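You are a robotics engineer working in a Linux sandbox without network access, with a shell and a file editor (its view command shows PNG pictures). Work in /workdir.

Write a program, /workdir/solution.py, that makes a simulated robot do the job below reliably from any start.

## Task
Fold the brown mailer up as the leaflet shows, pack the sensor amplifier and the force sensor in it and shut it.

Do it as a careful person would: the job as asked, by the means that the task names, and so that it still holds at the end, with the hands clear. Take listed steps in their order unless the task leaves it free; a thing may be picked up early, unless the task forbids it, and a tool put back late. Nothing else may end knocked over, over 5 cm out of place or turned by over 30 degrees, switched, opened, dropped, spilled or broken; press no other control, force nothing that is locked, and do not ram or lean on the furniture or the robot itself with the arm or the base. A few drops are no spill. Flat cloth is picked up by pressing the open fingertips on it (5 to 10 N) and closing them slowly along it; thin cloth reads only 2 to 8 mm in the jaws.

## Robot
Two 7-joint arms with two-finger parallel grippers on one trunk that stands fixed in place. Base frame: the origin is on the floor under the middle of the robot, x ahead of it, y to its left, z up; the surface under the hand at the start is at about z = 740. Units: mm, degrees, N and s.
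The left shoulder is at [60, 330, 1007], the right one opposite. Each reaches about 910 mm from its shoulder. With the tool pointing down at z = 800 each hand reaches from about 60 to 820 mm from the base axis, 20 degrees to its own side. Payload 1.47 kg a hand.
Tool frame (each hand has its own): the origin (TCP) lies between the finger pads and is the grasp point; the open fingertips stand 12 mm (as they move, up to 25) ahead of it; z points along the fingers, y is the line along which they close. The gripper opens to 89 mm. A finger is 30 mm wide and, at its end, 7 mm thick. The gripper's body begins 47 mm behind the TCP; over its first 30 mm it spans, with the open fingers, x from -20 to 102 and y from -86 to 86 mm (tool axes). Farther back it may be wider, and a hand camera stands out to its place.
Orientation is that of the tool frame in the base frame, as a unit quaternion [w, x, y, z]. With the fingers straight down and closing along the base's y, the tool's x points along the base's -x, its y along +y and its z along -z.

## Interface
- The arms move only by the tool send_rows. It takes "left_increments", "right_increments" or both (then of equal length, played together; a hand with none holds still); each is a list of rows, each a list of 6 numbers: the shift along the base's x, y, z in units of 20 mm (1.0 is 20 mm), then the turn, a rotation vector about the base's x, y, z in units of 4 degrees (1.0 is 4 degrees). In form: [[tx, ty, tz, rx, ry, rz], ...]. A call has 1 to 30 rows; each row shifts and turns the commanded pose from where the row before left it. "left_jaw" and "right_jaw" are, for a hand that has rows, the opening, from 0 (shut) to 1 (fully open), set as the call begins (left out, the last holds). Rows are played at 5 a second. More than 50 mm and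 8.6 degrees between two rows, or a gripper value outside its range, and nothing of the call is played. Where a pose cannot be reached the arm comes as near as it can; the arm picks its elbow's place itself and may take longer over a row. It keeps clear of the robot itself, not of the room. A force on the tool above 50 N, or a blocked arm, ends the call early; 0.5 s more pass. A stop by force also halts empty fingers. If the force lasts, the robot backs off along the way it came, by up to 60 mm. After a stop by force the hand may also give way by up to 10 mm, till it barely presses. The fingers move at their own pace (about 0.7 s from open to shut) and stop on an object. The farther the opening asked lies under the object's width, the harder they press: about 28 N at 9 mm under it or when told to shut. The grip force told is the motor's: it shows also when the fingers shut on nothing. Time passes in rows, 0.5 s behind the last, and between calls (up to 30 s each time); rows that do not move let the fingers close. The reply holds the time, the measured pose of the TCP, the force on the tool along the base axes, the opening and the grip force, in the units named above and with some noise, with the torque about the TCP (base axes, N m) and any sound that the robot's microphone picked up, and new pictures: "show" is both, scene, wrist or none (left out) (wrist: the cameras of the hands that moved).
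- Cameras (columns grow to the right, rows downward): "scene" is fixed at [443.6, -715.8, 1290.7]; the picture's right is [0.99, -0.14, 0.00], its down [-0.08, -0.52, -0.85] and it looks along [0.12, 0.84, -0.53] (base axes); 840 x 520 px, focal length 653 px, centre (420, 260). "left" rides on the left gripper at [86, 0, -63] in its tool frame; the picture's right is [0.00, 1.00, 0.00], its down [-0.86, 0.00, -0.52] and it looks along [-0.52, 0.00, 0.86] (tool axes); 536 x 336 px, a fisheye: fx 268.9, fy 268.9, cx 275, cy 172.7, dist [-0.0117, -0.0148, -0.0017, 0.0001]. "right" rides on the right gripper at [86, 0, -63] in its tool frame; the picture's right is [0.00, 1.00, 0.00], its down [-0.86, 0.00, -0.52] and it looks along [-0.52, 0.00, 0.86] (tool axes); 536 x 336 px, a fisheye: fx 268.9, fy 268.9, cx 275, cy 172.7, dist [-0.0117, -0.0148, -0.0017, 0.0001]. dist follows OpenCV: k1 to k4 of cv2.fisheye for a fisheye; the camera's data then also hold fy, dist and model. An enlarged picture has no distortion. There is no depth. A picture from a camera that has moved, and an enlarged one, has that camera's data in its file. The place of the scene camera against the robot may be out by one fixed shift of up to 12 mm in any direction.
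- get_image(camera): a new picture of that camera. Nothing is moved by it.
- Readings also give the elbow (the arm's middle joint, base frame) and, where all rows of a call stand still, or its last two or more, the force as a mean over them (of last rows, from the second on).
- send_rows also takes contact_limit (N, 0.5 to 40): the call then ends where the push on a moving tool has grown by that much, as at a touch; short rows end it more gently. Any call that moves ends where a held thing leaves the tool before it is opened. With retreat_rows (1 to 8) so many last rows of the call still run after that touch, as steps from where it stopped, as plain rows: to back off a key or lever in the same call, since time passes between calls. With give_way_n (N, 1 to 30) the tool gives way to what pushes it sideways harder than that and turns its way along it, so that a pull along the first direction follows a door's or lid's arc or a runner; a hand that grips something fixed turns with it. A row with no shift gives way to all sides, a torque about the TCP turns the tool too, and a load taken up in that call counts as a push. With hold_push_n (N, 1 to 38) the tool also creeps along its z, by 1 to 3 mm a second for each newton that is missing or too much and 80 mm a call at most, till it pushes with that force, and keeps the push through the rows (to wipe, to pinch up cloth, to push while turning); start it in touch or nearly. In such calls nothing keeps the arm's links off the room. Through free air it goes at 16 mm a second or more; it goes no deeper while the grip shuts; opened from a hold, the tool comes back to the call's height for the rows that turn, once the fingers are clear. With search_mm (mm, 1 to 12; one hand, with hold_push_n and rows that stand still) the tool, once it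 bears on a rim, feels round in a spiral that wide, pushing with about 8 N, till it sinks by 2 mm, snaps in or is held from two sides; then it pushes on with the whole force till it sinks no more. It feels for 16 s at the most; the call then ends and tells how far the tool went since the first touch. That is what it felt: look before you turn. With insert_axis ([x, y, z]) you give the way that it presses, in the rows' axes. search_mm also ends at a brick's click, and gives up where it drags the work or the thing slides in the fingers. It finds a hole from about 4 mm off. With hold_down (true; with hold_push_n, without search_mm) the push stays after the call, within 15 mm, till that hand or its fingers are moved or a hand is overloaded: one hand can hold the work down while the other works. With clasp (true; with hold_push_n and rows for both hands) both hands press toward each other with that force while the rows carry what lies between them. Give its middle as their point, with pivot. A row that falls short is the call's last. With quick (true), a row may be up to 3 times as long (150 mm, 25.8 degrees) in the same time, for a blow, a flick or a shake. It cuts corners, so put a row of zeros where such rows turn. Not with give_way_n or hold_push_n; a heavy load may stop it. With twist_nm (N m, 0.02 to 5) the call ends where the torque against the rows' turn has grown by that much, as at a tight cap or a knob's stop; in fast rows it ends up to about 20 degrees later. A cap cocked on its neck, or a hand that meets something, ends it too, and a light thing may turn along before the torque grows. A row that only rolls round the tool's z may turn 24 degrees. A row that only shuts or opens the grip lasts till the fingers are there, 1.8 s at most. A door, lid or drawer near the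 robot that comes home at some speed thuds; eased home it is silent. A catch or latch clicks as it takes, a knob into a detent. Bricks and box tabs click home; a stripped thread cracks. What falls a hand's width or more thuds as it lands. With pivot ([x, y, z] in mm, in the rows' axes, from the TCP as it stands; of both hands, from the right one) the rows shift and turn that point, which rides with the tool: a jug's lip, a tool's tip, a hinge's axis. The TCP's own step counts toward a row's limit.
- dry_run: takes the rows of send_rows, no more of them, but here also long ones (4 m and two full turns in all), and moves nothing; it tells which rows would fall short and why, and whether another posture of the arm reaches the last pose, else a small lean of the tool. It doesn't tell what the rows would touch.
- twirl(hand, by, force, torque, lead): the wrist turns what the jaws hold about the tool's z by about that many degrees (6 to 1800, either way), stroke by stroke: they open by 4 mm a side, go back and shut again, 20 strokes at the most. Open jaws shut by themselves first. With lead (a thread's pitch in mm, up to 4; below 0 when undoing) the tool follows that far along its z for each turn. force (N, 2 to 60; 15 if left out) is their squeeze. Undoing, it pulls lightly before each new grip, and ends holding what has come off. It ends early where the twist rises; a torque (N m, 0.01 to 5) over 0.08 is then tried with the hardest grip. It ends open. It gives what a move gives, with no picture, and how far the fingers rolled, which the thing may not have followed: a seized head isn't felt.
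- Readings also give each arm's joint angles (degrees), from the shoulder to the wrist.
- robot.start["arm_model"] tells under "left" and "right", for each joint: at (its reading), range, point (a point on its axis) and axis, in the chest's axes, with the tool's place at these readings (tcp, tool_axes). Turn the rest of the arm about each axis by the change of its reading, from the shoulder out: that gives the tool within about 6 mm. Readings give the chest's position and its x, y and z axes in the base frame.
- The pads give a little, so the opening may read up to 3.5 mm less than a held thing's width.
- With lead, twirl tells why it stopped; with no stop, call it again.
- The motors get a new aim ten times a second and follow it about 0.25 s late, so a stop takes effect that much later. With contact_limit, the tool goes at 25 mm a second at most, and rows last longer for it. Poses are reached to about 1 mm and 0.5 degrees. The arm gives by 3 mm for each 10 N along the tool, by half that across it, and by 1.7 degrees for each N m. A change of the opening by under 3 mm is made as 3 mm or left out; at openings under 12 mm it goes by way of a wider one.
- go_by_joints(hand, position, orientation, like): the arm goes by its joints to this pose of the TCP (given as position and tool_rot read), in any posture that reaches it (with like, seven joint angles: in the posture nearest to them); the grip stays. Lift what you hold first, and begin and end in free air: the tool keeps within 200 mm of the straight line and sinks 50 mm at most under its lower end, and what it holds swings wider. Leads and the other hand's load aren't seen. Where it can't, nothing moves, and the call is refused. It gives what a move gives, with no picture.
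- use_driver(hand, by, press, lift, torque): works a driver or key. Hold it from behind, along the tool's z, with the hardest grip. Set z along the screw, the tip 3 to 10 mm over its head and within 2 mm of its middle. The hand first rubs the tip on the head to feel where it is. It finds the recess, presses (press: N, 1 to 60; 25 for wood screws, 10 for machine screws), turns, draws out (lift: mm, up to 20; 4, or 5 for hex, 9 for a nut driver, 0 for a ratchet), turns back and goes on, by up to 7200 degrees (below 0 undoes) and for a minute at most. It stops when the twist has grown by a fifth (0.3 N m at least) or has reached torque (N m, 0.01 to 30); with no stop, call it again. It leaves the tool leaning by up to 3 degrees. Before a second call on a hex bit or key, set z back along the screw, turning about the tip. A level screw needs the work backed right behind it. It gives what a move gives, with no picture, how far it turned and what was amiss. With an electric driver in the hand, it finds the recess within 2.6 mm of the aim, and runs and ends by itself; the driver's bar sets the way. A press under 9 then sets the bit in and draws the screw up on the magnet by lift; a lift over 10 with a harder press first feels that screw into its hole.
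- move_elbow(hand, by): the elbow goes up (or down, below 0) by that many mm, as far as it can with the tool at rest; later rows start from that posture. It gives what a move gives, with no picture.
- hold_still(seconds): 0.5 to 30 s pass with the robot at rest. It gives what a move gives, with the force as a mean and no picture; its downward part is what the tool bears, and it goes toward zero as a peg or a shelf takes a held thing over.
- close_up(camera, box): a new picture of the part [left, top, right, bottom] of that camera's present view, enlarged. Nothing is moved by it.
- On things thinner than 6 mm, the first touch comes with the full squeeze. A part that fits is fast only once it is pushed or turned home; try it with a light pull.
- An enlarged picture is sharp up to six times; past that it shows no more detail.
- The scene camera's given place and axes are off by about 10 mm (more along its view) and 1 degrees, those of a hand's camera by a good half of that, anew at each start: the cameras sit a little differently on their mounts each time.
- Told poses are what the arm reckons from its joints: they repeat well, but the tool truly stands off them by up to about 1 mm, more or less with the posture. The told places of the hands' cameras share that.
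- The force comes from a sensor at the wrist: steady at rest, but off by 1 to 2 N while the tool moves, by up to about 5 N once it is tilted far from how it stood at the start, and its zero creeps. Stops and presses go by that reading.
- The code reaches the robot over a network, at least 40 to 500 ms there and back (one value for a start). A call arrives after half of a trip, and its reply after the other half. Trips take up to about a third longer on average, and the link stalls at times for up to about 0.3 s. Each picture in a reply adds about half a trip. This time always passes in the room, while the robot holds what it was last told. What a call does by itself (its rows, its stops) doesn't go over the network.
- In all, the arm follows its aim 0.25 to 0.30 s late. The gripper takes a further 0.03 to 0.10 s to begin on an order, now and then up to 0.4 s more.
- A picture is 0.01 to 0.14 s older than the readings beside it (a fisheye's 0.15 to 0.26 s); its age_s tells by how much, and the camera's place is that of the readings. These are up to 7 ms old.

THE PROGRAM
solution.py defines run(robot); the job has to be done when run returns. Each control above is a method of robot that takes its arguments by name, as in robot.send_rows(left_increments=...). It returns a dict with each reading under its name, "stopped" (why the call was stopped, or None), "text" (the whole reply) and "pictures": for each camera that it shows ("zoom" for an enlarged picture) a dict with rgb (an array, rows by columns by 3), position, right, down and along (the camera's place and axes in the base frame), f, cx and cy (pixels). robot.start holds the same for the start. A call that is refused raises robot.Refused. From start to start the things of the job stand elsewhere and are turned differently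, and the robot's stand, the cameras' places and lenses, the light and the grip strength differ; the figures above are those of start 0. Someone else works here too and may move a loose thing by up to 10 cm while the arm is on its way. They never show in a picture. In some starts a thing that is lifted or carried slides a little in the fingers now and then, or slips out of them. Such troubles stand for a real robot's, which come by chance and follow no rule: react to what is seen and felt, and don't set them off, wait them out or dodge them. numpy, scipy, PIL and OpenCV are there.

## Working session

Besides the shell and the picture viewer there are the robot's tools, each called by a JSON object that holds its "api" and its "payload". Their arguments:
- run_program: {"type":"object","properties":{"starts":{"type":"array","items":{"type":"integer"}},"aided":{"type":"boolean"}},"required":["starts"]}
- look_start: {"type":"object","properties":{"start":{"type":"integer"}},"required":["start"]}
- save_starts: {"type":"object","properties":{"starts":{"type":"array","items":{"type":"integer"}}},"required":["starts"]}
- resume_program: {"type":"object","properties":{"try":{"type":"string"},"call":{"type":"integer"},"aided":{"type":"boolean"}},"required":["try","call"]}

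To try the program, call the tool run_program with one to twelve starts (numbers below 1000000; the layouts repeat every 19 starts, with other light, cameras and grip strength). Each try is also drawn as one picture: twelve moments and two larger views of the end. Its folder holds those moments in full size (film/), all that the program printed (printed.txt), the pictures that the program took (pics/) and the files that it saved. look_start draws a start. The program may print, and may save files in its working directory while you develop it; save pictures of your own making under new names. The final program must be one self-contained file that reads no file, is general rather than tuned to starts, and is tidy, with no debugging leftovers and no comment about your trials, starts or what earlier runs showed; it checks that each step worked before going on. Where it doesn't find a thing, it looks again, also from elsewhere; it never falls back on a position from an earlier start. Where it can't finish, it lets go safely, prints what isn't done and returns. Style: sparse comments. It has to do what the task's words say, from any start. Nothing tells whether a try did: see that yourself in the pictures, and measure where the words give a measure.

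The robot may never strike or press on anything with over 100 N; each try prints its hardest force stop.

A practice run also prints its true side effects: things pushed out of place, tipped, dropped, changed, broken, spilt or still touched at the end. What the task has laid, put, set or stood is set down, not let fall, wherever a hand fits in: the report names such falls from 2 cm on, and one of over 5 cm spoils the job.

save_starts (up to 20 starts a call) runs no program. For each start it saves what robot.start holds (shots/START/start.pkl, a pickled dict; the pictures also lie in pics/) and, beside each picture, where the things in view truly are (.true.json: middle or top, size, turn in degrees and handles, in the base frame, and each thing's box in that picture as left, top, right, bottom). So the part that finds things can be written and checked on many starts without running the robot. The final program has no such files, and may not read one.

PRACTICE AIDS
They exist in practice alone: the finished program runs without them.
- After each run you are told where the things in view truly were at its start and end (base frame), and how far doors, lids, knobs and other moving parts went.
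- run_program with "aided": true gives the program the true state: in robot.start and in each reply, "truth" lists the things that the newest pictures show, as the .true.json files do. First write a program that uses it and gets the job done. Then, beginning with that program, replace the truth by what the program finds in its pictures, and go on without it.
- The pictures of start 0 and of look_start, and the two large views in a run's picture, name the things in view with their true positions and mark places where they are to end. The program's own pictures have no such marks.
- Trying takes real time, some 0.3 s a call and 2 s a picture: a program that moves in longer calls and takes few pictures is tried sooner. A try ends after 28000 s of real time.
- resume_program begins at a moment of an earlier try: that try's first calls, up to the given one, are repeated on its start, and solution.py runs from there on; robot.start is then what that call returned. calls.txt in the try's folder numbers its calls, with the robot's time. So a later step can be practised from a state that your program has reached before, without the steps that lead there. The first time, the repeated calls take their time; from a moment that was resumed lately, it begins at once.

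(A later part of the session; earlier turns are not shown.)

```bash
cd /workdir && cat core.py
```

```text
"""Fold the brown mailer, pack the amplifier and the force sensor in it, and shut it."""
import cv2
import numpy as np
from scipy import ndimage
from scipy.spatial.transform import Rotation

LEFT, RIGHT = "left", "right"
SIDE = {LEFT: 1, RIGHT: -1}
OTHER = {LEFT: RIGHT, RIGHT: LEFT}
FINGERS_DOWN = np.diag([-1.0, 1.0, -1.0])
UP = np.array([0.0, 0.0, 1.0])
FULL = 89.0
PLATE = 6.5
CARD = 1.9
TABLE = 740.0
POSTURE = [15, -10, -5, 120, 0, 70, -75]
LENS, SIGHT = np.array([86.0, 0.0, -63.0]), np.array([-0.358, 0.0, 0.934])


class Unfinished(Exception):
    pass


class Blocked(Unfinished):
    pass


def sin(deg):
    return np.sin(np.radians(deg))


def cos(deg):
    return np.cos(np.radians(deg))


def turn(vector_deg):
    return Rotation.from_rotvec(vector_deg, degrees=True).as_matrix()


def turn_between(a, b):
    return Rotation.from_matrix(b @ a.T).as_rotvec(degrees=True)


def about_z(deg):
    return turn([0, 0, deg])


def tip_ahead(width):
    """How far the fingertips stand ahead of the TCP at this opening."""
    return np.sqrt(55.0 ** 2 - (width / 2 - 9) ** 2) - 29.8


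def tip_reach(rot, direction, width=0.0):
    """How far the fingertips stand out from their middle in that direction."""
    x, y, z = rot.T @ direction
    return 12 * abs(x) + (width / 2 + PLATE) * abs(y) + 4 * (np.hypot(x, z) - z)


def attitude(yaw, lean=0.0, toward=0.0):
    """Fingers down, rolled by yaw, the wrist leaning toward a compass direction."""
    return turn([-lean * sin(toward), lean * cos(toward), 0]) @ about_z(yaw) @ FINGERS_DOWN


def split_attitude(hand, rot):
    """Yaw (within the wrist's range), lean and its direction; the inverse of attitude."""
    up = -rot[:, 2]
    lean, toward = np.degrees(np.arccos(np.clip(up[2], -1, 1))), np.degrees(np.arctan2(up[1], up[0]))
    flat = rot.T @ attitude(0, lean, toward)
    yaw = np.degrees(np.arctan2(flat[1, 0], flat[0, 0]))
    return SIDE[hand] * ((SIDE[hand] * yaw + 70) % 360 - 70), lean, toward


def blend(hand, a, b, t):
    (ya, la, ta), (yb, lb, tb) = split_attitude(hand, a[1]), split_attitude(hand, b[1])
    lean = (1 - t) * la * np.array([cos(ta), sin(ta)]) + t * lb * np.array([cos(tb), sin(tb)])
    rot = attitude(ya + t * (yb - ya), np.hypot(*lean), np.degrees(np.arctan2(lean[1], lean[0])))
    tip = (1 - t) * (a[0] + 24 * a[1][:, 2]) + t * (b[0] + 24 * b[1][:, 2])
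    return tip - 24 * rot[:, 2], rot


def raised(pose, by):
    return pose[0] + by * UP, pose[1]


def spare_reach(hand, pose):
    """How much farther the arm could stretch at this pose."""
    along = pose[1][:, 2]
    wrist = pose[0] - 247 * along - [60, 330 * SIDE[hand], 1007]
    return 640 - np.hypot(wrist @ along, np.linalg.norm(np.cross(wrist, along)) - 76)


def increments(poses):
    return np.array([np.r_[(b[0] - a[0]) / 20, turn_between(a[1], b[1]) / 4] for a, b in zip(poses, poses[1:])])


class Arms:
    """Turns poses (TCP position, rotation matrix) into rows and keeps track of the commanded poses."""

    def __init__(self, robot):
        self.robot = robot
        self.reading = dict(robot.start)
        self.aim = {hand: self.pose(hand) for hand in SIDE}
        self.clicks = 0

    def note(self, reply):
        self.reading.update(reply)
        self.clicks += any("heard" in line and "click" in line for line in reply["text"].splitlines())

    def pose(self, hand):
        w, x, y, z = self.reading[hand + "_tool_rot"]
        return np.array(self.reading[hand + "_position"], float), Rotation.from_quat([x, y, z, w]).as_matrix()

    def force(self, hand):
        return np.array(self.reading[hand + "_ft_force"], float)

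    def width(self, hand):
        return self.reading[hand + "_gripper_width"]

    def squeeze(self, hand):
        return self.reading[hand + "_grasp_force"]

    def shifted(self, hand, by):
        return self.aim[hand][0] + by, self.aim[hand][1]

    def subdivide(self, paths, step):
        poses = {hand: [self.aim[hand]] for hand in paths}
        for i in range(max(map(len, paths.values()))):
            ends = {hand: (poses[hand][-1], path[min(i, len(path) - 1)]) for hand, path in paths.items()}
            count = 1
            while True:
                legs = {hand: [a] + [blend(hand, a, b, k / count) for k in range(1, count)] + [b] for hand, (a, b) in ends.items()}
                rows = np.vstack([increments(leg) for leg in legs.values()])
                size = (np.linalg.norm(rows.reshape(-1, 2, 3), axis=2) / [step / 20, 2.1]).max()
                if size <= 1.001:
                    break
                count = max(count + 1, int(count * size))
            for hand, leg in legs.items():
                poses[hand] += leg[1:]
        return {hand: path[1:] for hand, path in poses.items()}

    def move(self, paths, jaws=None, step=40.0, **options):
        """Plays the paths of one or both hands together; tells whether they ran to their end."""
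        jaws = jaws or {}
        paths = {hand: path if isinstance(path, list) else [path] for hand, path in paths.items()}
        for hand in jaws:
            paths.setdefault(hand, [self.aim[hand]])
        options.update({hand + "_jaw": min(1.0, width / FULL) for hand, width in jaws.items()})
        restarts = 0
        while any(paths.values()):
            paths = self.subdivide(paths, step)
            batch = {hand: path[:30] for hand, path in paths.items()}
            rows = {hand + "_increments": increments([self.aim[hand]] + part).tolist() for hand, part in batch.items()}
            self.note(self.robot.send_rows(**rows, **options))
            stopped, pushing = self.reading["stopped"], "hold_push_n" in options
            if stopped:
                self.aim.update({hand: self.pose(hand) for hand in batch})
                if "as was asked" in stopped:
                    return False
                # Open fingers that were merely pushed apart also count as having let something go.
                if "left the tool" not in stopped or restarts == 3:
                    raise Blocked("a hand ran into something")
                restarts += 1
                misses = sum(np.linalg.norm([pose[0] - self.aim[hand][0] for pose in part], axis=1) for hand, part in batch.items())
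                paths = {hand: path[int(np.argmin(misses)):] for hand, path in paths.items()}
            elif all([self.settle(hand, part[-1], pushing) for hand, part in batch.items()]):
                paths = {hand: path[30:] for hand, path in paths.items()}
            elif restarts >= 2:
                return False
            else:
                restarts += 1
                paths = {hand: path[len(batch[hand]) - 1:] for hand, path in paths.items()}
        return True

    def settle(self, hand, goal, pushing):
        """Works out the commanded pose after a call; tells whether the hand got to its goal."""
        position, rot = self.pose(hand)
        miss, twist = position - goal[0], turn_between(goal[1], rot)
        if pushing:
            self.aim[hand] = position - self.force(hand) * [0.15, 0.15, 0.3], goal[1]
        elif hand + " hand out of reach" in self.reading["text"] or np.linalg.norm(miss) > 12 or np.linalg.norm(twist) > 8:
            self.aim[hand] = position, rot
            return np.linalg.norm(miss) < 2 and np.linalg.norm(twist) < 2
        elif np.linalg.norm(self.force(hand)) < 1.5:
            self.aim[hand] = goal[0] + 0.5 * miss, turn(0.5 * twist) @ goal[1]
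        else:
            self.aim[hand] = goal
        return True

    def go_by_joints(self, hand, pose):
        """Goes there in the usual posture, whichever way the wrist was wound."""
        x, y, z, w = Rotation.from_matrix(pose[1]).as_quat()
        self.note(self.robot.go_by_joints(hand=hand, position=list(pose[0]), orientation=[w, x, y, z], like=POSTURE))
        self.aim[hand] = self.pose(hand)

    def wait(self, seconds):
        for done in np.arange(0, seconds, 30):
            self.note(self.robot.hold_still(seconds=float(min(30, seconds - done))))

    def grip(self, hand, width):
        self.move({}, {hand: width})

    def press(self, hand, force, path=None, along=(0, 0, -1), rows=5, **options):
        path = path or [self.aim[hand]] * rows
        return self.move({hand: path}, hold_push_n=force, insert_axis=[float(x) for x in along], **options)

    def let_up(self, hand):
        """Ends a press. Its aim lies some way under the surface, so the hand rises straight."""
        self.move({hand: self.shifted(hand, 26 * UP)}, step=20)
        self.aim[hand] = self.pose(hand)

    def back_off(self, hand, by):
        return self.move({hand: self.shifted(hand, -by * self.aim[hand][1][:, 2])})

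    def let_go(self):
        """Opens both grips a little and draws the hands back and up."""
        for hand in sorted(SIDE, key=lambda hand: -self.pose(hand)[0][2]):
            self.aim[hand] = self.pose(hand)
            self.grip(hand, self.width(hand) + 12)
            if self.aim[hand][0][2] < TABLE + 140:
                self.back_off(hand, 70)
                self.move({hand: self.shifted(hand, [0, 60 * SIDE[hand], 60])})
```

```bash
cd /workdir && cat see.py
```

```text
def symmetric(half):
    return half + [(u, -v) for u, v in half[::-1]]


def strip(u0, u1, v0, v1):
    return [(u0, v0), (u1, v0), (u1, v1), (u0, v1)]


def blank_panels():
    """Each panel's parent, a point and the direction of its hinge, and its outline in the flat blank."""
    ear = [(48.2, 78.3), (48.2, 116), (52, 119.7), (86.2, 119.7), (100.7, 95), (101.8, 78.3)]
    wing = [(106, 72.4), (107, 81), (109.6, 87.5), (115.4, 97.3), (122.6, 105.7), (132.3, 114.2), (143, 122.3), (170.6, 122.3), (188.6, 72.4)]
    panels = {
        "base": (None, (0, 0), (0, 0), strip(-46, 46.2, -80.6, 80.6)),
        "front": ("base", (-46, 0), (0, 1), symmetric([(-92.7, 2.4), (-97, 8.8), (-103.3, 11), (-103.3, 78.3), (-46, 78.3)])),
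        "back": ("base", (46.2, 0), (0, -1), strip(46.2, 104.2, -78.3, 78.3)),
        "lid": ("back", (104.2, 0), (0, -1), strip(104.2, 194, -72.4, 72.4)),
        "tuck": ("lid", (194, 0), (0, -1), symmetric([(194, 68.7), (220, 68.7), (231, 66.3), (239.5, 60.5), (244.2, 53), (245.8, 44)])),
    }
    for hand, side in SIDE.items():
        for name, parent, hinge, outline in (
            ("front ear", "front", 78.3, [(-u, v) for u, v in ear]),
            ("back ear", "back", 78.3, ear),
            ("wing", "lid", 72.4, wing),
            ("outer", "base", 80.6, strip(-46.5, 46.5, 80.6, 138.8)),
            ("top", hand + " outer", 138.8, strip(-43.5, 43.5, 138.8, 143.6)),
            ("inner", hand + " top", 143.6, [(-43.3, 143.6), (43.3, 143.6), (40.3, 199.4), (-40.3, 199.4)]),
        ):
            panels[hand + " " + name] = parent, (0, side * hinge), (side, 0), [(u, side * v) for u, v in outline]
    return panels


def border(outline, spacing=4.0):
    """Points along a flat outline, with the outward direction at each."""
    corners = np.array([(u, v, 0.0) for u, v in outline])
    sense = np.sign(np.cross(corners, np.roll(corners, -1, 0))[:, 2].sum())
    points, outward = [], []
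    for a, b in zip(corners, np.roll(corners, -1, 0)):
        length = np.linalg.norm(b - a)
        count = max(1, round(length / spacing))
        points += [a + (b - a) * (k + 0.5) / count for k in range(count)]
        outward += [sense * np.cross(b - a, UP) / length] * count
    return np.array(points), np.array(outward)


PANELS = blank_panels()
BORDERS = {name: border(panel[3]) for name, panel in PANELS.items()}
PANEL_ENDS = np.cumsum([len(points) for points, _ in BORDERS.values()])[:-1]
MOUNT_SPREAD = [0.7, 0.7, 0.7, 5, 5, 8, 0.3]
POSE_SPREAD = [0.1, 0.1, 0.1, 0.6, 0.6, 0.6, 0.01]


def panel_frames(place, folds):
    """The rotation and shift that take each panel from the flat blank to where it is."""
    frames = {None: (about_z(place[2]), np.array([place[0], place[1], TABLE + CARD / 2]))}
    for name, (parent, point, axis, _) in PANELS.items():
        (rot, shift), point = frames[parent], np.array([*point, 0.0])
        own = rot @ turn(np.array([*axis, 0.0]) * folds[name]) if folds.get(name) else rot
        frames[name] = own, shift + rot @ point - own @ point
    return frames


def mailer_rim(place, folds):
    """Rows of (point, outward direction, offset to one face) along the edges of all panels."""
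    frames, rows = panel_frames(place, folds), []
    for name, (points, outward) in BORDERS.items():
        rot, shift = frames[name]
        rows.append(np.stack([points @ rot.T + shift, outward @ rot.T, np.tile(rot[:, 2] * CARD / 2, (len(points), 1))], 1))
    return np.vstack(rows)


def brownness(rgb):
    return (rgb[..., 0] - rgb[..., 2]) / (rgb.sum(-1) + 0.1)


def is_card(rgb):
    return (brownness(rgb) > 0.09) & (rgb[..., 1] > 0.55 * rgb[..., 0]) & (rgb[..., 1] > rgb[..., 2]) & (rgb.sum(-1) > 0.4)


def is_bare(rgb):
    return (np.abs(brownness(rgb)) < 0.07) & (rgb.min(-1) > 0.35)


def is_blue(rgb):
    return (brownness(rgb) < -0.11) & (rgb[..., 2] > 1.2 * rgb[..., 1])


def grid(low, high, cell, height=0.0):
    x, y = np.meshgrid(np.arange(low[0], high[0], cell), np.arange(low[1], high[1], cell), indexing="ij")
    return np.stack([x, y, np.full(x.shape, TABLE + height)], -1)


def fill(shape, polygons):
    mask = np.zeros(shape[:2], np.uint8)
    for polygon in polygons:
        cv2.fillPoly(mask, [np.round(np.asarray(polygon) * 8).astype(np.int32)], 1, shift=3)
    return mask


class View:
    """A hand camera's picture.

    Its told axes, place and focal length are corrected by the camera's mount and by this one pose's error.
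    """

    def __init__(self, picture, mount):
        self.picture, self.mount, self.pose_error = picture, mount, np.zeros(7)
        self.axes = np.array([picture[key] for key in ("right", "down", "along")], float)
        rgb = picture["rgb"].astype(np.float32)
        dimmest = np.where(rgb.max(2) < 250, rgb.min(2), 0)
        self.rgb = rgb / np.median(rgb[dimmest >= np.percentile(dimmest, 90)], axis=0)
        card, grey = is_card(self.rgb).astype(np.uint8), np.log(self.rgb.mean(-1) + 0.05)
        self.evidence = card * 1.0 - is_bare(self.rgb)
        detail = np.abs(cv2.GaussianBlur(grey, None, 0.6) - cv2.GaussianBlur(grey, None, 1.6))
        self.roughness = cv2.blur(detail * cv2.morphologyEx(card, cv2.MORPH_CLOSE, np.ones((5, 5))), (3, 3))

    def project(self, points, nudge=0):
        mount, picture = self.mount + self.pose_error + nudge, self.picture
        x, y, z = np.moveaxis(((points - picture["position"]) @ self.axes.T - mount[3:6]) @ turn(mount[:3]), -1, 0)
        off = np.hypot(x, y) + 1e-9
        angle = np.minimum(np.arctan2(off, z), 1.4)
        scale = angle * np.polyval([*picture["dist"][::-1], 1], angle ** 2) / off * (1 + mount[6] / 100)
        return np.stack([picture["cx"] + picture["f"] * scale * x, picture["cy"] + picture["fy"] * scale * y], -1)

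    def colours(self, pixels):
        """White-balanced colours at a two-dimensional array of pixels; black outside the picture."""
        return cv2.remap(self.rgb, pixels.astype(np.float32), None, cv2.INTER_LINEAR)

    def overhead(self, points):
        return self.colours(self.project(points))

    def cover(self, points):
        return fill(self.rgb.shape, np.split(self.project(points), PANEL_ENDS))

    def edges(self, rim, reach):
        """Finds the edges between card and table near the model's outline.

        Gives the rim's rows that matched, the face that shows at each, the edges' pixels and normals,
        and how many rows could have matched.
        """
        points, outward, thickness = rim.transpose(1, 0, 2)
        pixels = self.project(points)
        tangent = self.project(points + np.cross(outward, thickness)) - pixels
        normal = tangent[:, ::-1] * [1, -1] / (np.linalg.norm(tangent, axis=1, keepdims=True) + 1e-9)
        out, face = (((self.project(points + step) - pixels) * normal).sum(1, keepdims=True) for step in (outward, thickness))
        normal, face = normal * np.sign(out), np.sign(face * out)
        pixels = self.project(points + face * thickness)
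        covered = self.cover(points + thickness) | self.cover(points - thickness)
        probes = pixels[:, None] + normal[:, None] * np.array([2.0, 3.5, 5.0])[:, None]
        exposed = cv2.remap(covered, probes.astype(np.float32), None, cv2.INTER_NEAREST, borderValue=1).max(1) == 0
        steps = np.arange(-reach - 3, reach + 3.1, 0.5)
        rgb = self.colours(pixels[:, None] + normal[:, None] * steps[:, None])
        drop = -ndimage.gaussian_filter1d(rgb[..., 0] - rgb[..., 2], 2.0, axis=1, order=1)[:, 5:-5]
        drop *= is_card(rgb[:, :-10]) & is_bare(rgb[:, 10:])
        at, rows = drop[:, 1:-1].argmax(1) + 1, np.arange(len(rim))
        before, peak, after = (drop[rows, at + k] for k in (-1, 0, 1))
        found = exposed & (peak > 0.006) & (peak >= before) & (peak >= after)
        offset = steps[at + 5] + 0.25 * (after - before) / (2 * peak - before - after + 1e-9)
        unhidden = (is_card(rgb) | is_bare(rgb))[:, [0, -1]].all(1)
        return rows[found], face[found], (pixels + normal * offset[:, None])[found], normal[found], (exposed & unhidden).sum()


def search_blank(views, cell=4.0, half=68):
    """The place at which the flat blank covers the most brown and leaves the least around it."""
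    points = grid((200, -550), (900, 450), cell, CARD)
    colours = [view.overhead(points) for view in views]
    evidence = np.mean([is_card(rgb) * 1.0 - is_bare(rgb) for rgb in colours], 0).astype(np.float32)
    found = []
    for angle in range(-180, 180, 4):
        shape = fill((2 * half + 1,) * 2, [(panel[3] @ about_z(angle)[:2, :2].T)[:, ::-1] / cell + half for panel in PANELS.values()])
        template = (2.0 * shape - cv2.dilate(shape, np.ones((11, 11), np.uint8))).astype(np.float32)
        score = cv2.filter2D(evidence, -1, template, borderType=cv2.BORDER_CONSTANT) / np.abs(template).sum()
        found.append((score.max(), *points[np.unravel_index(score.argmax(), score.shape)][:2], angle))
    return np.array(max(found)[1:])


def coverage(views, points):
    return sum((view.cover(points) * view.evidence).sum() for view in views)


def search_place(views, place, folds):
    """The place near this one at which the model covers the most brown."""
    points = mailer_rim(np.zeros(3), folds)[:, 0]
    for step in (1, 0.3):
        places = place + step * np.mgrid[-4:5, -4:5, -3:4].reshape(3, -1).T * [25, 25, 10]
        place = max(places, key=lambda one: coverage(views, points @ about_z(one[2]).T + [*one[:2], 0]))
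    return place


def search_folds(views, place, folds, free):
    for name in free:
        options = [{**folds, name: folds.get(name, 0) + change} for change in sorted(range(-90, 31, 5), key=abs)]
        folds = max(options, key=lambda one: coverage(views, mailer_rim(place, one)[:, 0]))
    return folds


def fold_by_cut_edge(views, place, folds, name):
    """Against other card a flap shows only by the flutes in its cut edge."""
    _, hinge, axis, _ = PANELS[name]
    points = BORDERS[name][0]
    points = points[np.abs(np.cross(points - [*hinge, 0], [*axis, 0])[:, 2]) > 6]

    def score(angle):
        rot, shift = panel_frames(place, {**folds, name: angle})[name]
        edge = points @ rot.T + shift
        edge = edge[None, edge[:, 2] >= min(TABLE + 35, np.median(edge[:, 2]))]
        return sum(cv2.remap(view.roughness, view.project(edge).astype(np.float32), None, cv2.INTER_LINEAR).mean() for view in views)

    return max(range(0, 121, 2), key=score)


def fit_mailer(views, place, folds, free=(), mounts=(), reaches=(16, 8, 4, 3)):
    """Lays the model's outline on the pictures' edges by its place, the free folds and the given mounts.

    Gives the place, the folds and the share of the outline that fits in the worst picture.
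    """
    model = np.r_[place, [folds.get(name, 0) for name in free]]
    corrections = [*mounts, *(view.pose_error for view in views)]
    for correction in corrections:
        correction[:] = 0
    expected = np.concatenate([model, *corrections])
    spread = np.r_[30, 30, 15, [8] * len(free), MOUNT_SPREAD * len(mounts), POSE_SPREAD * len(views)]

    def unpack(values):
        return values[:3], {**folds, **dict(zip(free, values[3:]))}

    def misses(change=0, nudge=0):
        rim = mailer_rim(*unpack(model + change))
        return np.concatenate([((view.project(rim[rows, 0] + face * rim[rows, 2], nudge) - pixels) * normal).sum(1)
                               for view, (rows, face, pixels, normal, _) in zip(views, matches)])

    for reach in reaches:
        matches = [view.edges(mailer_rim(*unpack(model)), reach) for view in views]
        counts = [len(match[0]) for match in matches]
        for _ in range(4):
            miss = misses()
            by_model = np.transpose([misses(change=step) - miss for step in 0.1 * np.eye(len(model))]) / 0.1
            by_camera = np.transpose([misses(nudge=step) - miss for step in 0.1 * np.eye(7)]) / 0.1
            slopes = np.hstack([by_model] + [by_camera * np.repeat([one is view.mount or one is view.pose_error for view in views], counts)[:, None]
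                                             for one in corrections])
            weighted = slopes.T / (max(1.0, reach / 3) ** 2 + miss ** 2)
            pull = weighted @ miss + (np.concatenate([model, *corrections]) - expected) / spread ** 2
            steps = np.linalg.solve(weighted @ slopes + np.diag(spread ** -2.0), pull)
            model -= steps[:len(model)]
            for correction, step in zip(corrections, steps[len(model):].reshape(-1, 7)):
                correction -= step
    fitting = np.split(np.abs(misses()) < 2, np.cumsum(counts)[:-1])
    return (*unpack(model), min((fits.sum() / match[4] for fits, match in zip(fitting, matches) if match[4] >= 30), default=0))


def amplifiers(view, points, cell):
    """Blue blocks of the amplifier's size, as (score, x, y, direction of the long side)."""
    top, foot = view.overhead(points + 17 * UP), view.overhead(points)
    hulls = []
    for rgb in (top, foot):
        mask = cv2.morphologyEx(is_blue(cv2.blur(rgb, (2 * int(1 / cell) + 1,) * 2)).astype(np.uint8), cv2.MORPH_OPEN, np.ones((3, 3), np.uint8))
        mask = cv2.morphologyEx(mask, cv2.MORPH_CLOSE, np.ones((int(8 / cell) | 1,) * 2, np.uint8))
        hulls.append(fill(mask.shape, [cv2.convexHull(contour) for contour in cv2.findContours(mask, cv2.RETR_EXTERNAL, cv2.CHAIN_APPROX_SIMPLE)[0]]))
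    found = []
    for contour in cv2.findContours(hulls[0] & hulls[1], cv2.RETR_EXTERNAL, cv2.CHAIN_APPROX_SIMPLE)[0]:
        corners = cv2.boxPoints(cv2.minAreaRect(contour))[:, ::-1] * cell + points[0, 0, :2]
        short, long = sorted((corners[1] - corners[0], corners[2] - corners[1]), key=np.linalg.norm)
        error = np.hypot(np.linalg.norm(long) + cell - 70, np.linalg.norm(short) + cell - 42)
        if error < 20:
            around = foot[np.abs(np.linalg.norm(points[..., :2] - corners.mean(0), axis=2) - 55) < 6]
            if (is_bare(around) | is_card(around)).mean() > 0.3:
                found.append((1 - error / 30, *corners.mean(0), np.degrees(np.arctan2(long[1], long[0]))))
    return found


def force_sensors(view, points, cell):
    """Pale discs with a ring of six dark holes, as (score, x, y, 0)."""
    rgb = view.overhead(points + 18.5 * UP)
    grey = np.log(rgb.mean(-1) + 0.1)
    holes = cv2.GaussianBlur(grey, None, 4 / cell) - cv2.GaussianBlur(grey, None, 1.3 / cell)
    pale = cv2.blur(((np.abs(brownness(rgb)) < 0.08) & (rgb.min(-1) > 0.25)).astype(np.float32), (int(30 / cell) | 1,) * 2)
    shifts = [np.float32([[1, 0, 19 / cell * cos(angle)], [0, 1, 19 / cell * sin(angle)]]) for angle in range(0, 360, 6)]
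    ring = [cv2.warpAffine(holes, shift, holes.shape[::-1]) for shift in shifts]
    score = np.max([np.min(ring[k::10], 0) - np.max(ring[(k + 5) % 10::10], 0).clip(0) for k in range(10)], 0) * (pale > 0.7)
    peaks = (score == ndimage.maximum_filter(score, int(30 / cell))) & (score > 0.025)
    return [(min(1.0, 8 * score[i, j]), *points[i, j, :2], 0.0) for i, j in np.argwhere(peaks)]


class TableMap:
    """Where the table is bare, on a grid."""

    LOW, HIGH, CELL = (250, -520), (880, 480), 5.0

    def __init__(self, views):
        self.points = grid(self.LOW, self.HIGH, self.CELL)
        bare = seen = 0
        for view in views:
            pixels, ray = view.project(self.points), self.points - view.picture["position"]
            clear_of_fingers = (pixels[..., 1] > 2) & (pixels[..., 1] < 0.66 * len(view.rgb))
            usable = clear_of_fingers & (np.abs(pixels[..., 0] - view.picture["cx"]) < 215) & (np.linalg.norm(ray[..., :2], axis=2) < -1.3 * ray[..., 2])
            bare, seen = bare + (usable & is_bare(view.colours(pixels))), seen + usable
        self.bare = bare > 0.7 * seen
        wide = ndimage.binary_opening(self.bare, np.ones((5, 5)))
        self.front_edge = self.LOW[0] + self.CELL * np.percentile([*wide.argmax(0)[wide.any(0)], len(wide)], 20)

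    def cell(self, spot):
        return tuple(np.clip(np.round((np.array(spot[:2]) - self.LOW) / self.CELL), 0, np.array(self.bare.shape) - 1).astype(int))

    def clearance(self, places, outlines):
        """The distance from these outlines at all of these places; below zero inside them."""
        polygons = [((outline @ about_z(place[2])[:2, :2].T + place[:2] - self.LOW) / self.CELL)[:, ::-1] for place in places for outline in outlines]
        inside = fill(self.bare.shape, polygons) > 0
        return self.CELL * (ndimage.distance_transform_edt(~inside) - ndimage.distance_transform_edt(inside))


def view_pose(target, rot, distance):
    """The hand's pose from which its camera sees the target, clear of the fingers."""
    return np.array(target, float) - rot @ (LENS + distance * SIGHT), rot


class Eyes:
    def __init__(self, arms):
        self.arms = arms
        self.mounts = {hand: np.zeros(7) for hand in SIDE}

    def look(self, hands):
        self.arms.wait(0.6)
        return [View(self.arms.robot.get_image(camera=hand)["pictures"][hand], self.mounts[hand]) for hand in hands]

    def look_at_table(self, x, y, spread, yaw, lean, toward, distance):
        """Both hands look at once, to the left and to the right of a place."""
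        poses = {hand: view_pose((x, y + side * spread, TABLE), attitude(side * yaw, lean, side * toward), distance) for hand, side in SIDE.items()}
        self.arms.move(poses, {LEFT: FULL, RIGHT: FULL})
        return self.look(SIDE)
```

```bash
cd /workdir && cat fold.py
```

```text
FRONT, BACK, WALL = -46.0, 46.2, 57.3
EAR, SIDE_HINGE, OUTER, TOP = 78.3, 80.6, 58.2, 4.8
FRONT_ANGLE = 87


class Box:
    """The mailer's place and folds. Its frame: u toward the lid, v to the left, z up from the table.

    Points and attitudes are given as for the left hand and are mirrored for the right one.
    """

    def __init__(self):
        self.place, self.folds = np.zeros(3), {}

    def to_base(self, point):
        return about_z(self.place[2]) @ np.array(point, float) + [self.place[0], self.place[1], TABLE]

    def from_base(self, point):
        return about_z(-self.place[2]) @ (np.array(point, float) - [self.place[0], self.place[1], TABLE])

    def direction(self, hand, vector):
        return about_z(self.place[2]) @ np.multiply(vector, [1, SIDE[hand], 1])

    def tool(self, hand, position, rot):
        mirror = np.diag([1.0, SIDE[hand], 1.0])
        return self.to_base(mirror @ position), about_z(self.place[2]) @ mirror @ rot @ mirror

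    def pose(self, hand, point, rot, width=0.0, finger=0):
        """Puts the middle of the fingertips at the point, or with finger=+-1 the end of that pad."""
        return self.tool(hand, np.array(point, float) - rot @ [0, finger * width / 2, tip_ahead(width)], rot)

    def touch(self, hand, point, normal, rot, width=0.0):
        """Puts the fingertips against the face that has this point and normal."""
        normal = np.array(normal, float)
        return self.pose(hand, point + normal * tip_reach(rot, -normal, width), rot, width)

    def view(self, hand, target=(0, 40, 20), lean=45, distance=270):
        return self.tool(hand, *view_pose(target, attitude(90, lean, 90), distance))


def front_point(angle, radius, v, out=0.0):
    return np.array([FRONT - radius * cos(angle) - out * sin(angle), v, CARD / 2 + radius * sin(angle) - out * cos(angle)])


class Worker:
    def __init__(self, arms, eyes, box):
        self.arms, self.eyes, self.box = arms, eyes, box

    def travel(self, goals, jaws=None, height=150):
        """Up to a clear height, across, and down to the goals."""
        paths = {}
        for hand, (position, rot) in goals.items():
            start, start_rot = self.arms.aim[hand]
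            level = max(TABLE + height, position[2])
            paths[hand] = [(np.r_[start[:2], max(level, start[2])], start_rot), (np.r_[position[:2], level], rot), (position, rot)]
        return self.arms.move(paths, jaws)

    def hold(self, hand, u, v, rot, force=20):
        goal = self.box.touch(hand, (u, v, CARD), UP, rot)
        self.travel({hand: raised(goal, 14)}, {hand: 0}, 60)
        self.arms.move({hand: raised(goal, 3)}, step=10)
        self.arms.press(hand, force, rows=4)
        # The arm gives sideways as it presses; take that pull off the card.
        eased = self.arms.shifted(hand, self.arms.force(hand) * [0.3, 0.3, 0])
        self.arms.press(hand, force, [eased] * 3, hold_down=True)

    def locate(self, views, free=()):
        """Takes the mailer's place and its free folds from the pictures, if the model fits them."""
        box, ears = self.box, [name for name in free if name.endswith("ear")]
        free = [name for name in free if name not in ears]
        fits = [fit_mailer(views, box.place, box.folds, free, reaches=(12, 6, 3, 3))]
        if fits[0][2] < 0.72:
            fits.append(fit_mailer(views, search_place(views, box.place, box.folds), box.folds, free))
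            fits.append(fit_mailer(views, box.place, search_folds(views, box.place, box.folds, free), free))
        place, folds, share = max(fits, key=lambda fit: fit[2])
        folds.update({name: fold_by_cut_edge(views, place, folds, name) for name in ears})
        DEV.compare(place, folds, free + ears, share, views)
        if share > 0.5:
            box.place, box.folds = place, folds
        return share > 0.5

    def measure(self, hands, free=(), **view):
        """Looks at the mailer from the sides."""
        for shift in ((0, 0, 0), (-25, 0, 40), (0, 0, 90)):
            poses = {hand: self.box.view(hand, **view) for hand in hands}
            self.travel({hand: (position + shift, rot) for hand, (position, rot) in poses.items()}, {hand: 0 for hand in hands}, 120)
            for hand in hands:
                if self.arms.width(hand) > 4:
                    self.arms.grip(hand, FULL)
                    self.arms.grip(hand, 0)
            views = self.eyes.look(hands)
            if self.locate(views, free):
                return views
        raise Unfinished("the mailer is not as it should be")

    def repeat(self, action, worked, failure):
        for _ in range(3):
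            try:
                action()
            except Blocked:
                self.arms.let_go()
            if worked():
                return
        raise Unfinished(failure)

    def fold_until(self, name, least, fold, hands, free=(), **view):
        """Folds again until the pictures show that the panel stays at this angle or beyond."""

        def worked():
            self.measure(hands, (name, *free), **view)
            return self.box.folds[name] >= least

        self.repeat(fold, worked, "the %s panel would not stay folded" % name)

    def has_card(self, hand):
        return 0.8 < self.arms.width(hand) < 4


class Walls(Worker):
    def drag(self, place):
        """Slides the flat blank with the open fingers.

        It follows about half of the stroke, and it turns only while it slides; hence the small circles.
        """
        arms, box = self.arms, self.box
        hand = LEFT if box.place[1] > -20 else RIGHT
        miss = place - box.place
        stroke = np.r_[miss[:2], 0] * min(1.8, 160 / np.linalg.norm(miss[:2]))
        twist = np.clip(2.2 * miss[2], -70, 70)
        start = box.to_base((0, 0, CARD + tip_ahead(80))) - stroke / 4
        circle = min(10, abs(twist) / 4)
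        path = [(start + t * stroke + circle * np.array([cos(720 * t) - 1, sin(720 * t), 0]), attitude(45 * SIDE[hand] + (t - 0.5) * twist))
                for t in np.linspace(0, 1, 25)]
        self.travel({OTHER[hand]: (np.array([430, 330 * SIDE[OTHER[hand]], 950.0]), attitude(90 * SIDE[OTHER[hand]]))})
        self.travel({hand: raised(path[0], 15)}, {hand: 80})
        arms.move({hand: raised(path[0], 3)}, step=10)
        arms.press(hand, 6, rows=4)
        arms.press(hand, 6, [raised(pose, arms.aim[hand][0][2] - start[2]) for pose in path])
        arms.let_up(hand)
        arms.move({hand: raised(arms.aim[hand], 120)})

    def pinch_pose(self, hand, v=40):
        return self.box.pose(hand, front_point(90, 30, v), attitude(90))

    def catch_front(self, hand, height, first, angles, then=(), v=40, width=40):
        """Presses one pad on the front wall's edge and takes it along an arc; tells whether it still bears on it."""
        arms, inward = self.arms, self.box.direction(hand, [1, 0, 0])
        start = self.box.pose(hand, (FRONT - WALL - 4, v, height), attitude(90, 3, 180), width, 1)
        self.travel({hand: raised(start, 6)}, {hand: width}, 20)
        arms.move({hand: start}, step=3)
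        arms.press(hand, 4, along=inward, rows=9)
        arc = [(WALL * (cos(first) - cos(angle)) + min(1.3, 0.07 * (angle - first)), WALL * (sin(angle) - sin(first))) for angle in angles]
        arms.move({hand: [arms.shifted(hand, along * inward + up * UP) for along, up in arc + list(then)]})
        arms.wait(1.5)
        DEV.show('up')
        return arms.force(hand) @ inward < -0.9

    def raise_front(self, hand):
        """Swings the front wall of the flat blank upright and pinches it; tells whether that worked."""
        arms, box, other = self.arms, self.box, OTHER[hand]
        expected = box.place
        self.travel({other: box.view(other, (-20, 90, 0)), hand: box.view(hand, (-50, 40, 0))})
        self.hold(other, 25, -25, attitude(180, 35, 30), 28)
        held = self.locate(self.eyes.look([hand])) and np.abs(box.place - expected).max() < 10
        for height in (0.5, 0.2, 0.8, 0.0, 0.5, -0.4, 1.1, 0.3) if held else ():
            # A small first lift sets the crease, so that the edge stays off the table for the full swing.
            caught = self.catch_front(hand, height, 0, (11, 23))
            arms.move({hand: arms.shifted(hand, box.direction(hand, [-12, 0, 0]))})
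            if caught:
                self.catch_front(hand, height + 0.3, 5, (16, 28, 40, 52, 64, 76), [(50, 42)])
                arms.move({hand: box.pose(hand, front_point(85, 32, 40, 1), attitude(90), 26, 1)}, {hand: 26})
                arms.move({hand: self.pinch_pose(hand)}, {hand: 14})
                arms.grip(hand, 0)
                DEV.show('pinch', [hand])
                if self.has_card(hand):
                    box.folds["front"] = 90
                    break
                arms.move({hand: raised(arms.aim[hand], 40)})
                arms.move({hand: arms.shifted(hand, box.direction(hand, [-45, 0, 0]))})
        arms.let_up(other)
        arms.move({other: [box.pose(other, (40, 90, 50), attitude(180, 30, 60)), box.view(other)]})
        return self.has_card(hand)

    def swing(self, hand, angle=146, v=40):
        """Creases the back wall by swinging the base up over it while the lid is held down."""
        arms, other = self.arms, OTHER[hand]

        def pose(a):
            lean = np.interp(a, [0, 90, 145], [0, 10, 20])
            span = BACK - FRONT - np.interp(a, [30, 70], [0, 0.7])
            hinge = np.array([BACK - span * cos(a), v, CARD / 2 + span * sin(a)])
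            return self.box.pose(hand, hinge + 30 * np.array([sin(lean), 0, cos(lean)]), attitude(90, lean, 0))

        self.hold(other, 172, 100, attitude(90, 42, 85))
        arms.move({hand: [pose(a) for a in np.linspace(8, angle, 16)]})
        arms.wait(12)
        DEV.show('swing')
        arms.move({hand: [pose(a) for a in np.linspace(angle, 90, 7)[1:]]})
        arms.let_up(other)
        arms.back_off(other, 90)
        arms.move({hand: [pose(a) for a in np.linspace(80, 0, 9)]})
        self.box.folds["back"] = 76

    def crease_front(self, hand, angle=145):
        arms, box, other = self.arms, self.box, OTHER[hand]

        def pose(a, v, radius=47):
            return box.pose(hand, front_point(a, radius, v, 1), attitude(90, np.interp(a, [90, 130], [0, 14]), 180), 20, 1)

        self.hold(other, 15, 125, attitude(90, 45, 90), 25)
        arms.move({hand: pose(90, 40, 30)}, {hand: 20})
        arms.move({hand: [pose(88, 40, 45), pose(88, -20, 45)]}, step=15)
        arms.move({hand: [pose(a, -20) for a in np.linspace(100, angle, 6)]}, step=15)
        arms.wait(12)
        DEV.show('front')
        arms.move({hand: [pose(a, -20) for a in np.linspace(angle, 75, 8)[1:]]}, step=15)
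        arms.move({hand: self.side_pinch(hand)}, {hand: 30}, step=15)
        arms.let_up(other)
        box.folds["front"] = FRONT_ANGLE

    def side_pinch(self, hand):
        return self.box.pose(hand, front_point(FRONT_ANGLE, 36, 38), turn([0, FRONT_ANGLE - 90, 0]) @ attitude(90, 34, 90))

    def carry(self, hand, place):
        """Moves the mailer by the pinched front wall."""
        start = self.arms.aim[hand]
        held = self.box.from_base(start[0]), about_z(-self.box.place[2]) @ start[1]
        self.box.place = np.array(place, float)
        end = self.box.to_base(held[0]), about_z(place[2]) @ held[1]
        self.arms.move({hand: [raised(start, 2), raised(end, 2), end]}, step=15)

    def unpinch(self, hand):
        self.arms.grip(hand, 22)
        self.arms.move({hand: [raised(self.arms.aim[hand], 45), self.box.pose(hand, (-46, 160, 110), attitude(90, 30, 90))]})

    def pinch_front(self, hand):
        """Makes sure that this hand holds the creased front wall, and the other one doesn't."""
        arms = self.arms
        if self.has_card(OTHER[hand]):
            self.unpinch(OTHER[hand])
        if self.has_card(hand):
            return
        for attempt in range(4):
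            if attempt:
                self.unpinch(hand)
                self.measure([hand], ("front", "back", "lid"))
            if np.linalg.norm(arms.aim[hand][0] - self.side_pinch(hand)[0]) > 8:
                self.travel({hand: raised(self.side_pinch(hand), 45)}, {hand: 30}, 100)
                arms.move({hand: self.side_pinch(hand)}, step=20)
            arms.grip(hand, 0)
            if self.has_card(hand):
                self.box.folds["front"] = FRONT_ANGLE
                return
        raise Unfinished("the front wall could not be gripped")

    def fold_ear(self, hand, end, angle=146):
        """Over-folds the front (end=-1) or the back (end=1) ear so that it stays along the side."""

        def pose(a, gap=0.0):
            along, normal = np.array([-end * sin(a), cos(a), 0]), np.array([end * cos(a), sin(a), 0])
            radius = np.interp(a, [0, 30, 60, 90, 145], [33, 31, 27, 30, 34])
            rot = about_z(end * np.interp(a, [0, 45, 145], [-15, 0, 6])) @ attitude(0, 56, 90)
            hinge = np.array([FRONT if end < 0 else BACK + np.interp(a, [90, 145], [1.5, 4]), EAR, np.interp(a, [60, 100], [14, 18])])
            return self.box.touch(hand, hinge + radius * along + (CARD / 2 + gap) * normal, normal, rot)

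        self.pinch_front(OTHER[hand])
        self.travel({hand: self.box.pose(hand, (end * 78, 140, 24), about_z(-15 * end) @ attitude(0, 56, 90))}, {hand: 0}, 24)
        self.arms.move({hand: [pose(0, 12)] + [pose(a) for a in np.linspace(0, angle, 11)]})
        self.arms.wait(3)
        self.arms.move({hand: [pose(a) for a in np.linspace(angle, 70, 5)[1:]] + [self.box.pose(hand, (end * 10, 140, 24), attitude(0, 56, 90))]})
        self.box.folds[hand + (" front ear" if end < 0 else " back ear")] = 83

    def right_back_wall(self, hand):
        """The back wall sags under the lid, and the first tab would fix it as it stands."""
        path = [self.box.pose(hand, (u, v, 80), attitude(0, 56, 90)) for u, v in ((10, 175), (110, 175), (110, 85), (57, 85))]
        self.arms.move({hand: path[:3]}, {hand: 0})
        self.arms.move({hand: [path[3], path[2]]}, step=10)
        self.arms.move({hand: path[1::-1]})
        self.box.folds["back"] = 82

    def fork(self, hand, point, lean, width, finger=-1):
        """The fingers astride a side wall, pitched away from the lid."""
        return self.box.pose(hand, point, turn([0, -10, 0]) @ attitude(0, lean, 90), width, finger)

    def curl_side(self, hand):
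        """Gets under the flat side flap and leads its inner half over the ears."""
        arms, box, other = self.arms, self.box, OTHER[hand]
        steep = attitude(0, 48, 90)

        def chain(outer, inner, radius=36):
            top = np.array([0, SIDE_HINGE + OUTER * cos(outer) + TOP * cos((outer + inner) / 2), OUTER * sin(outer) + TOP * sin((outer + inner) / 2)])
            return top + radius * np.array([0, cos(inner), sin(inner)]), np.array([0, sin(inner), -cos(inner)])

        def lead(outer, inner, lean, width):
            point, normal = chain(outer, inner)
            return self.fork(hand, point + normal + [0, PLATE * abs(normal[1]), 0], lean, width)

        upright = arms.aim[other]
        pivot, tilt = box.to_base([0, -SIDE[hand] * SIDE_HINGE, 0]), turn(box.direction(hand, [12 * SIDE[hand], 0, 0]))
        self.travel({hand: box.pose(hand, (0, 225, 12), steep)}, {hand: 0}, 60)
        arms.move({other: (pivot + tilt @ (upright[0] - pivot), tilt @ upright[1])}, step=15)
        arms.move({hand: box.pose(hand, (0, 180, 12), steep)}, step=20)
        arms.move({other: upright}, step=15)
        arms.move({hand: [box.touch(hand, *chain(outer, 1.8 * outer), steep) for outer in (20, 30, 40, 50)]})
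        arms.move({hand: lead(50, 90, 45, 28)}, {hand: 28})
        arms.move({hand: lead(50, 90, 45, 56)}, {hand: 56})
        arms.move({hand: [lead(62, 112, 42, 56), lead(74, 135, 38, 56), lead(84, 158, 32, 56), self.fork(hand, (0, 38, 61), 25, 56)]}, step=20)

    def lever_side(self, hand, outer):
        """Takes a side wall that has sprung open between the fingers and stands it up again."""

        def pose(a, width=76):
            return self.fork(hand, (0, SIDE_HINGE + 38 * cos(a) + sin(a), 38 * sin(a) - cos(a)), np.interp(a, [45, 86], [45, 25]), width, 1)

        arc = [pose(a) for a in np.linspace(max(25, outer - 18), 86, 5)]
        self.travel({hand: (arc[0][0] - 55 * arc[0][1][:, 2], arc[0][1])}, {hand: 76}, 120)
        self.arms.move({hand: arc}, step=15)
        for width in (67, 58):
            self.arms.move({hand: pose(86, width)}, {hand: width})

    def pinch_side(self, hand):
        """Squeezes the inner wall against the ears and strokes it down; tells whether it stays there."""
        arms = self.arms
        for v, z, lean, width in ((37, 46, 16, 50), (42, 30, 8, 43), (50, 18, 2, 33), (58, 13, 0, 24)):
            arms.move({hand: self.fork(hand, (0, v, z), lean, width)}, {hand: width}, step=10)
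        arms.move({hand: self.fork(hand, (0, 77.5, 14), 0, 6, 0)}, {hand: 0})
        arms.wait(0.5)
        DEV.show('shut')
        for _ in range(3 if 2.2 * CARD < arms.width(hand) < 6 * CARD else 0):
            arms.grip(hand, 9)
            arms.move({hand: self.fork(hand, (0, 78, 30), 0, 9, 0)}, step=8)
            arms.grip(hand, 0)
            arms.move({hand: self.fork(hand, (0, 78, 8), 0, 6, 0)}, step=4, contact_limit=40)
            DEV.show('slid', [hand])
            arms.move({hand: self.fork(hand, (0, 77, 10), 0, 15, 0)}, {hand: 15})
            arms.wait(0.5)
            DEV.say('squeeze', arms.squeeze(hand), arms.width(hand))
            if arms.squeeze(hand) < 1:
                return True
        return False

    def seat_tab(self, hand):
        """Presses on the inner wall's upper edge with the step on the finger's back till the tab clicks."""
        arms, clicks = self.arms, self.arms.clicks

        def pose(v, z):
            return self.box.pose(hand, (-3, v, z), turn([0, -10, 0]) @ attitude(0, 12, 270))

        arms.move({hand: pose(62, 72)}, {hand: 0})
        arms.move({hand: [pose(62, 55), pose(68, 54)]}, step=8)
        for force in (14, 18, 22, 26, 30):
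            arms.press(hand, force, rows=5)
            DEV.show('seat', [hand])
            if arms.clicks > clicks:
                break
        arms.let_up(hand)
        arms.move({hand: pose(66, 85)})

    def roll_side(self, hand):
        """Rolls the side wall over the ears, until its tab has clicked into the slot."""
        arms, box, clicks = self.arms, self.box, self.arms.clicks
        chain = [hand + " " + name for name in ("outer", "top", "inner")]

        def roll():
            outer = box.folds.get(chain[0], 0)
            self.pinch_front(OTHER[hand])
            box.folds.update(dict.fromkeys(chain, 90))
            if outer < 20:
                self.curl_side(hand)
            else:
                self.lever_side(hand, outer)
            stays = self.pinch_side(hand)
            arms.grip(hand, max(20, arms.width(hand) + 5))
            arms.move({hand: self.fork(hand, (-3, 78.2, 72), 0, 20, 0)})
            self.unpinch(OTHER[hand])
            if stays and arms.clicks == clicks:
                self.seat_tab(hand)
            arms.move({hand: box.pose(hand, (-30, 130, 100), attitude(30, 15, 135))})

        def seated():
            if arms.clicks > clicks:
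                box.folds.update(dict.fromkeys(["front", "back", hand + " front ear", hand + " back ear"], 88.5))
            self.measure([hand], (*chain[:1 if arms.clicks > clicks else 3], "lid"))
            return arms.clicks > clicks and box.folds[chain[0]] > 72

        self.repeat(roll, seated, "the %s wall's tab would not click in" % hand)
        box.folds[chain[0]] = 90
```

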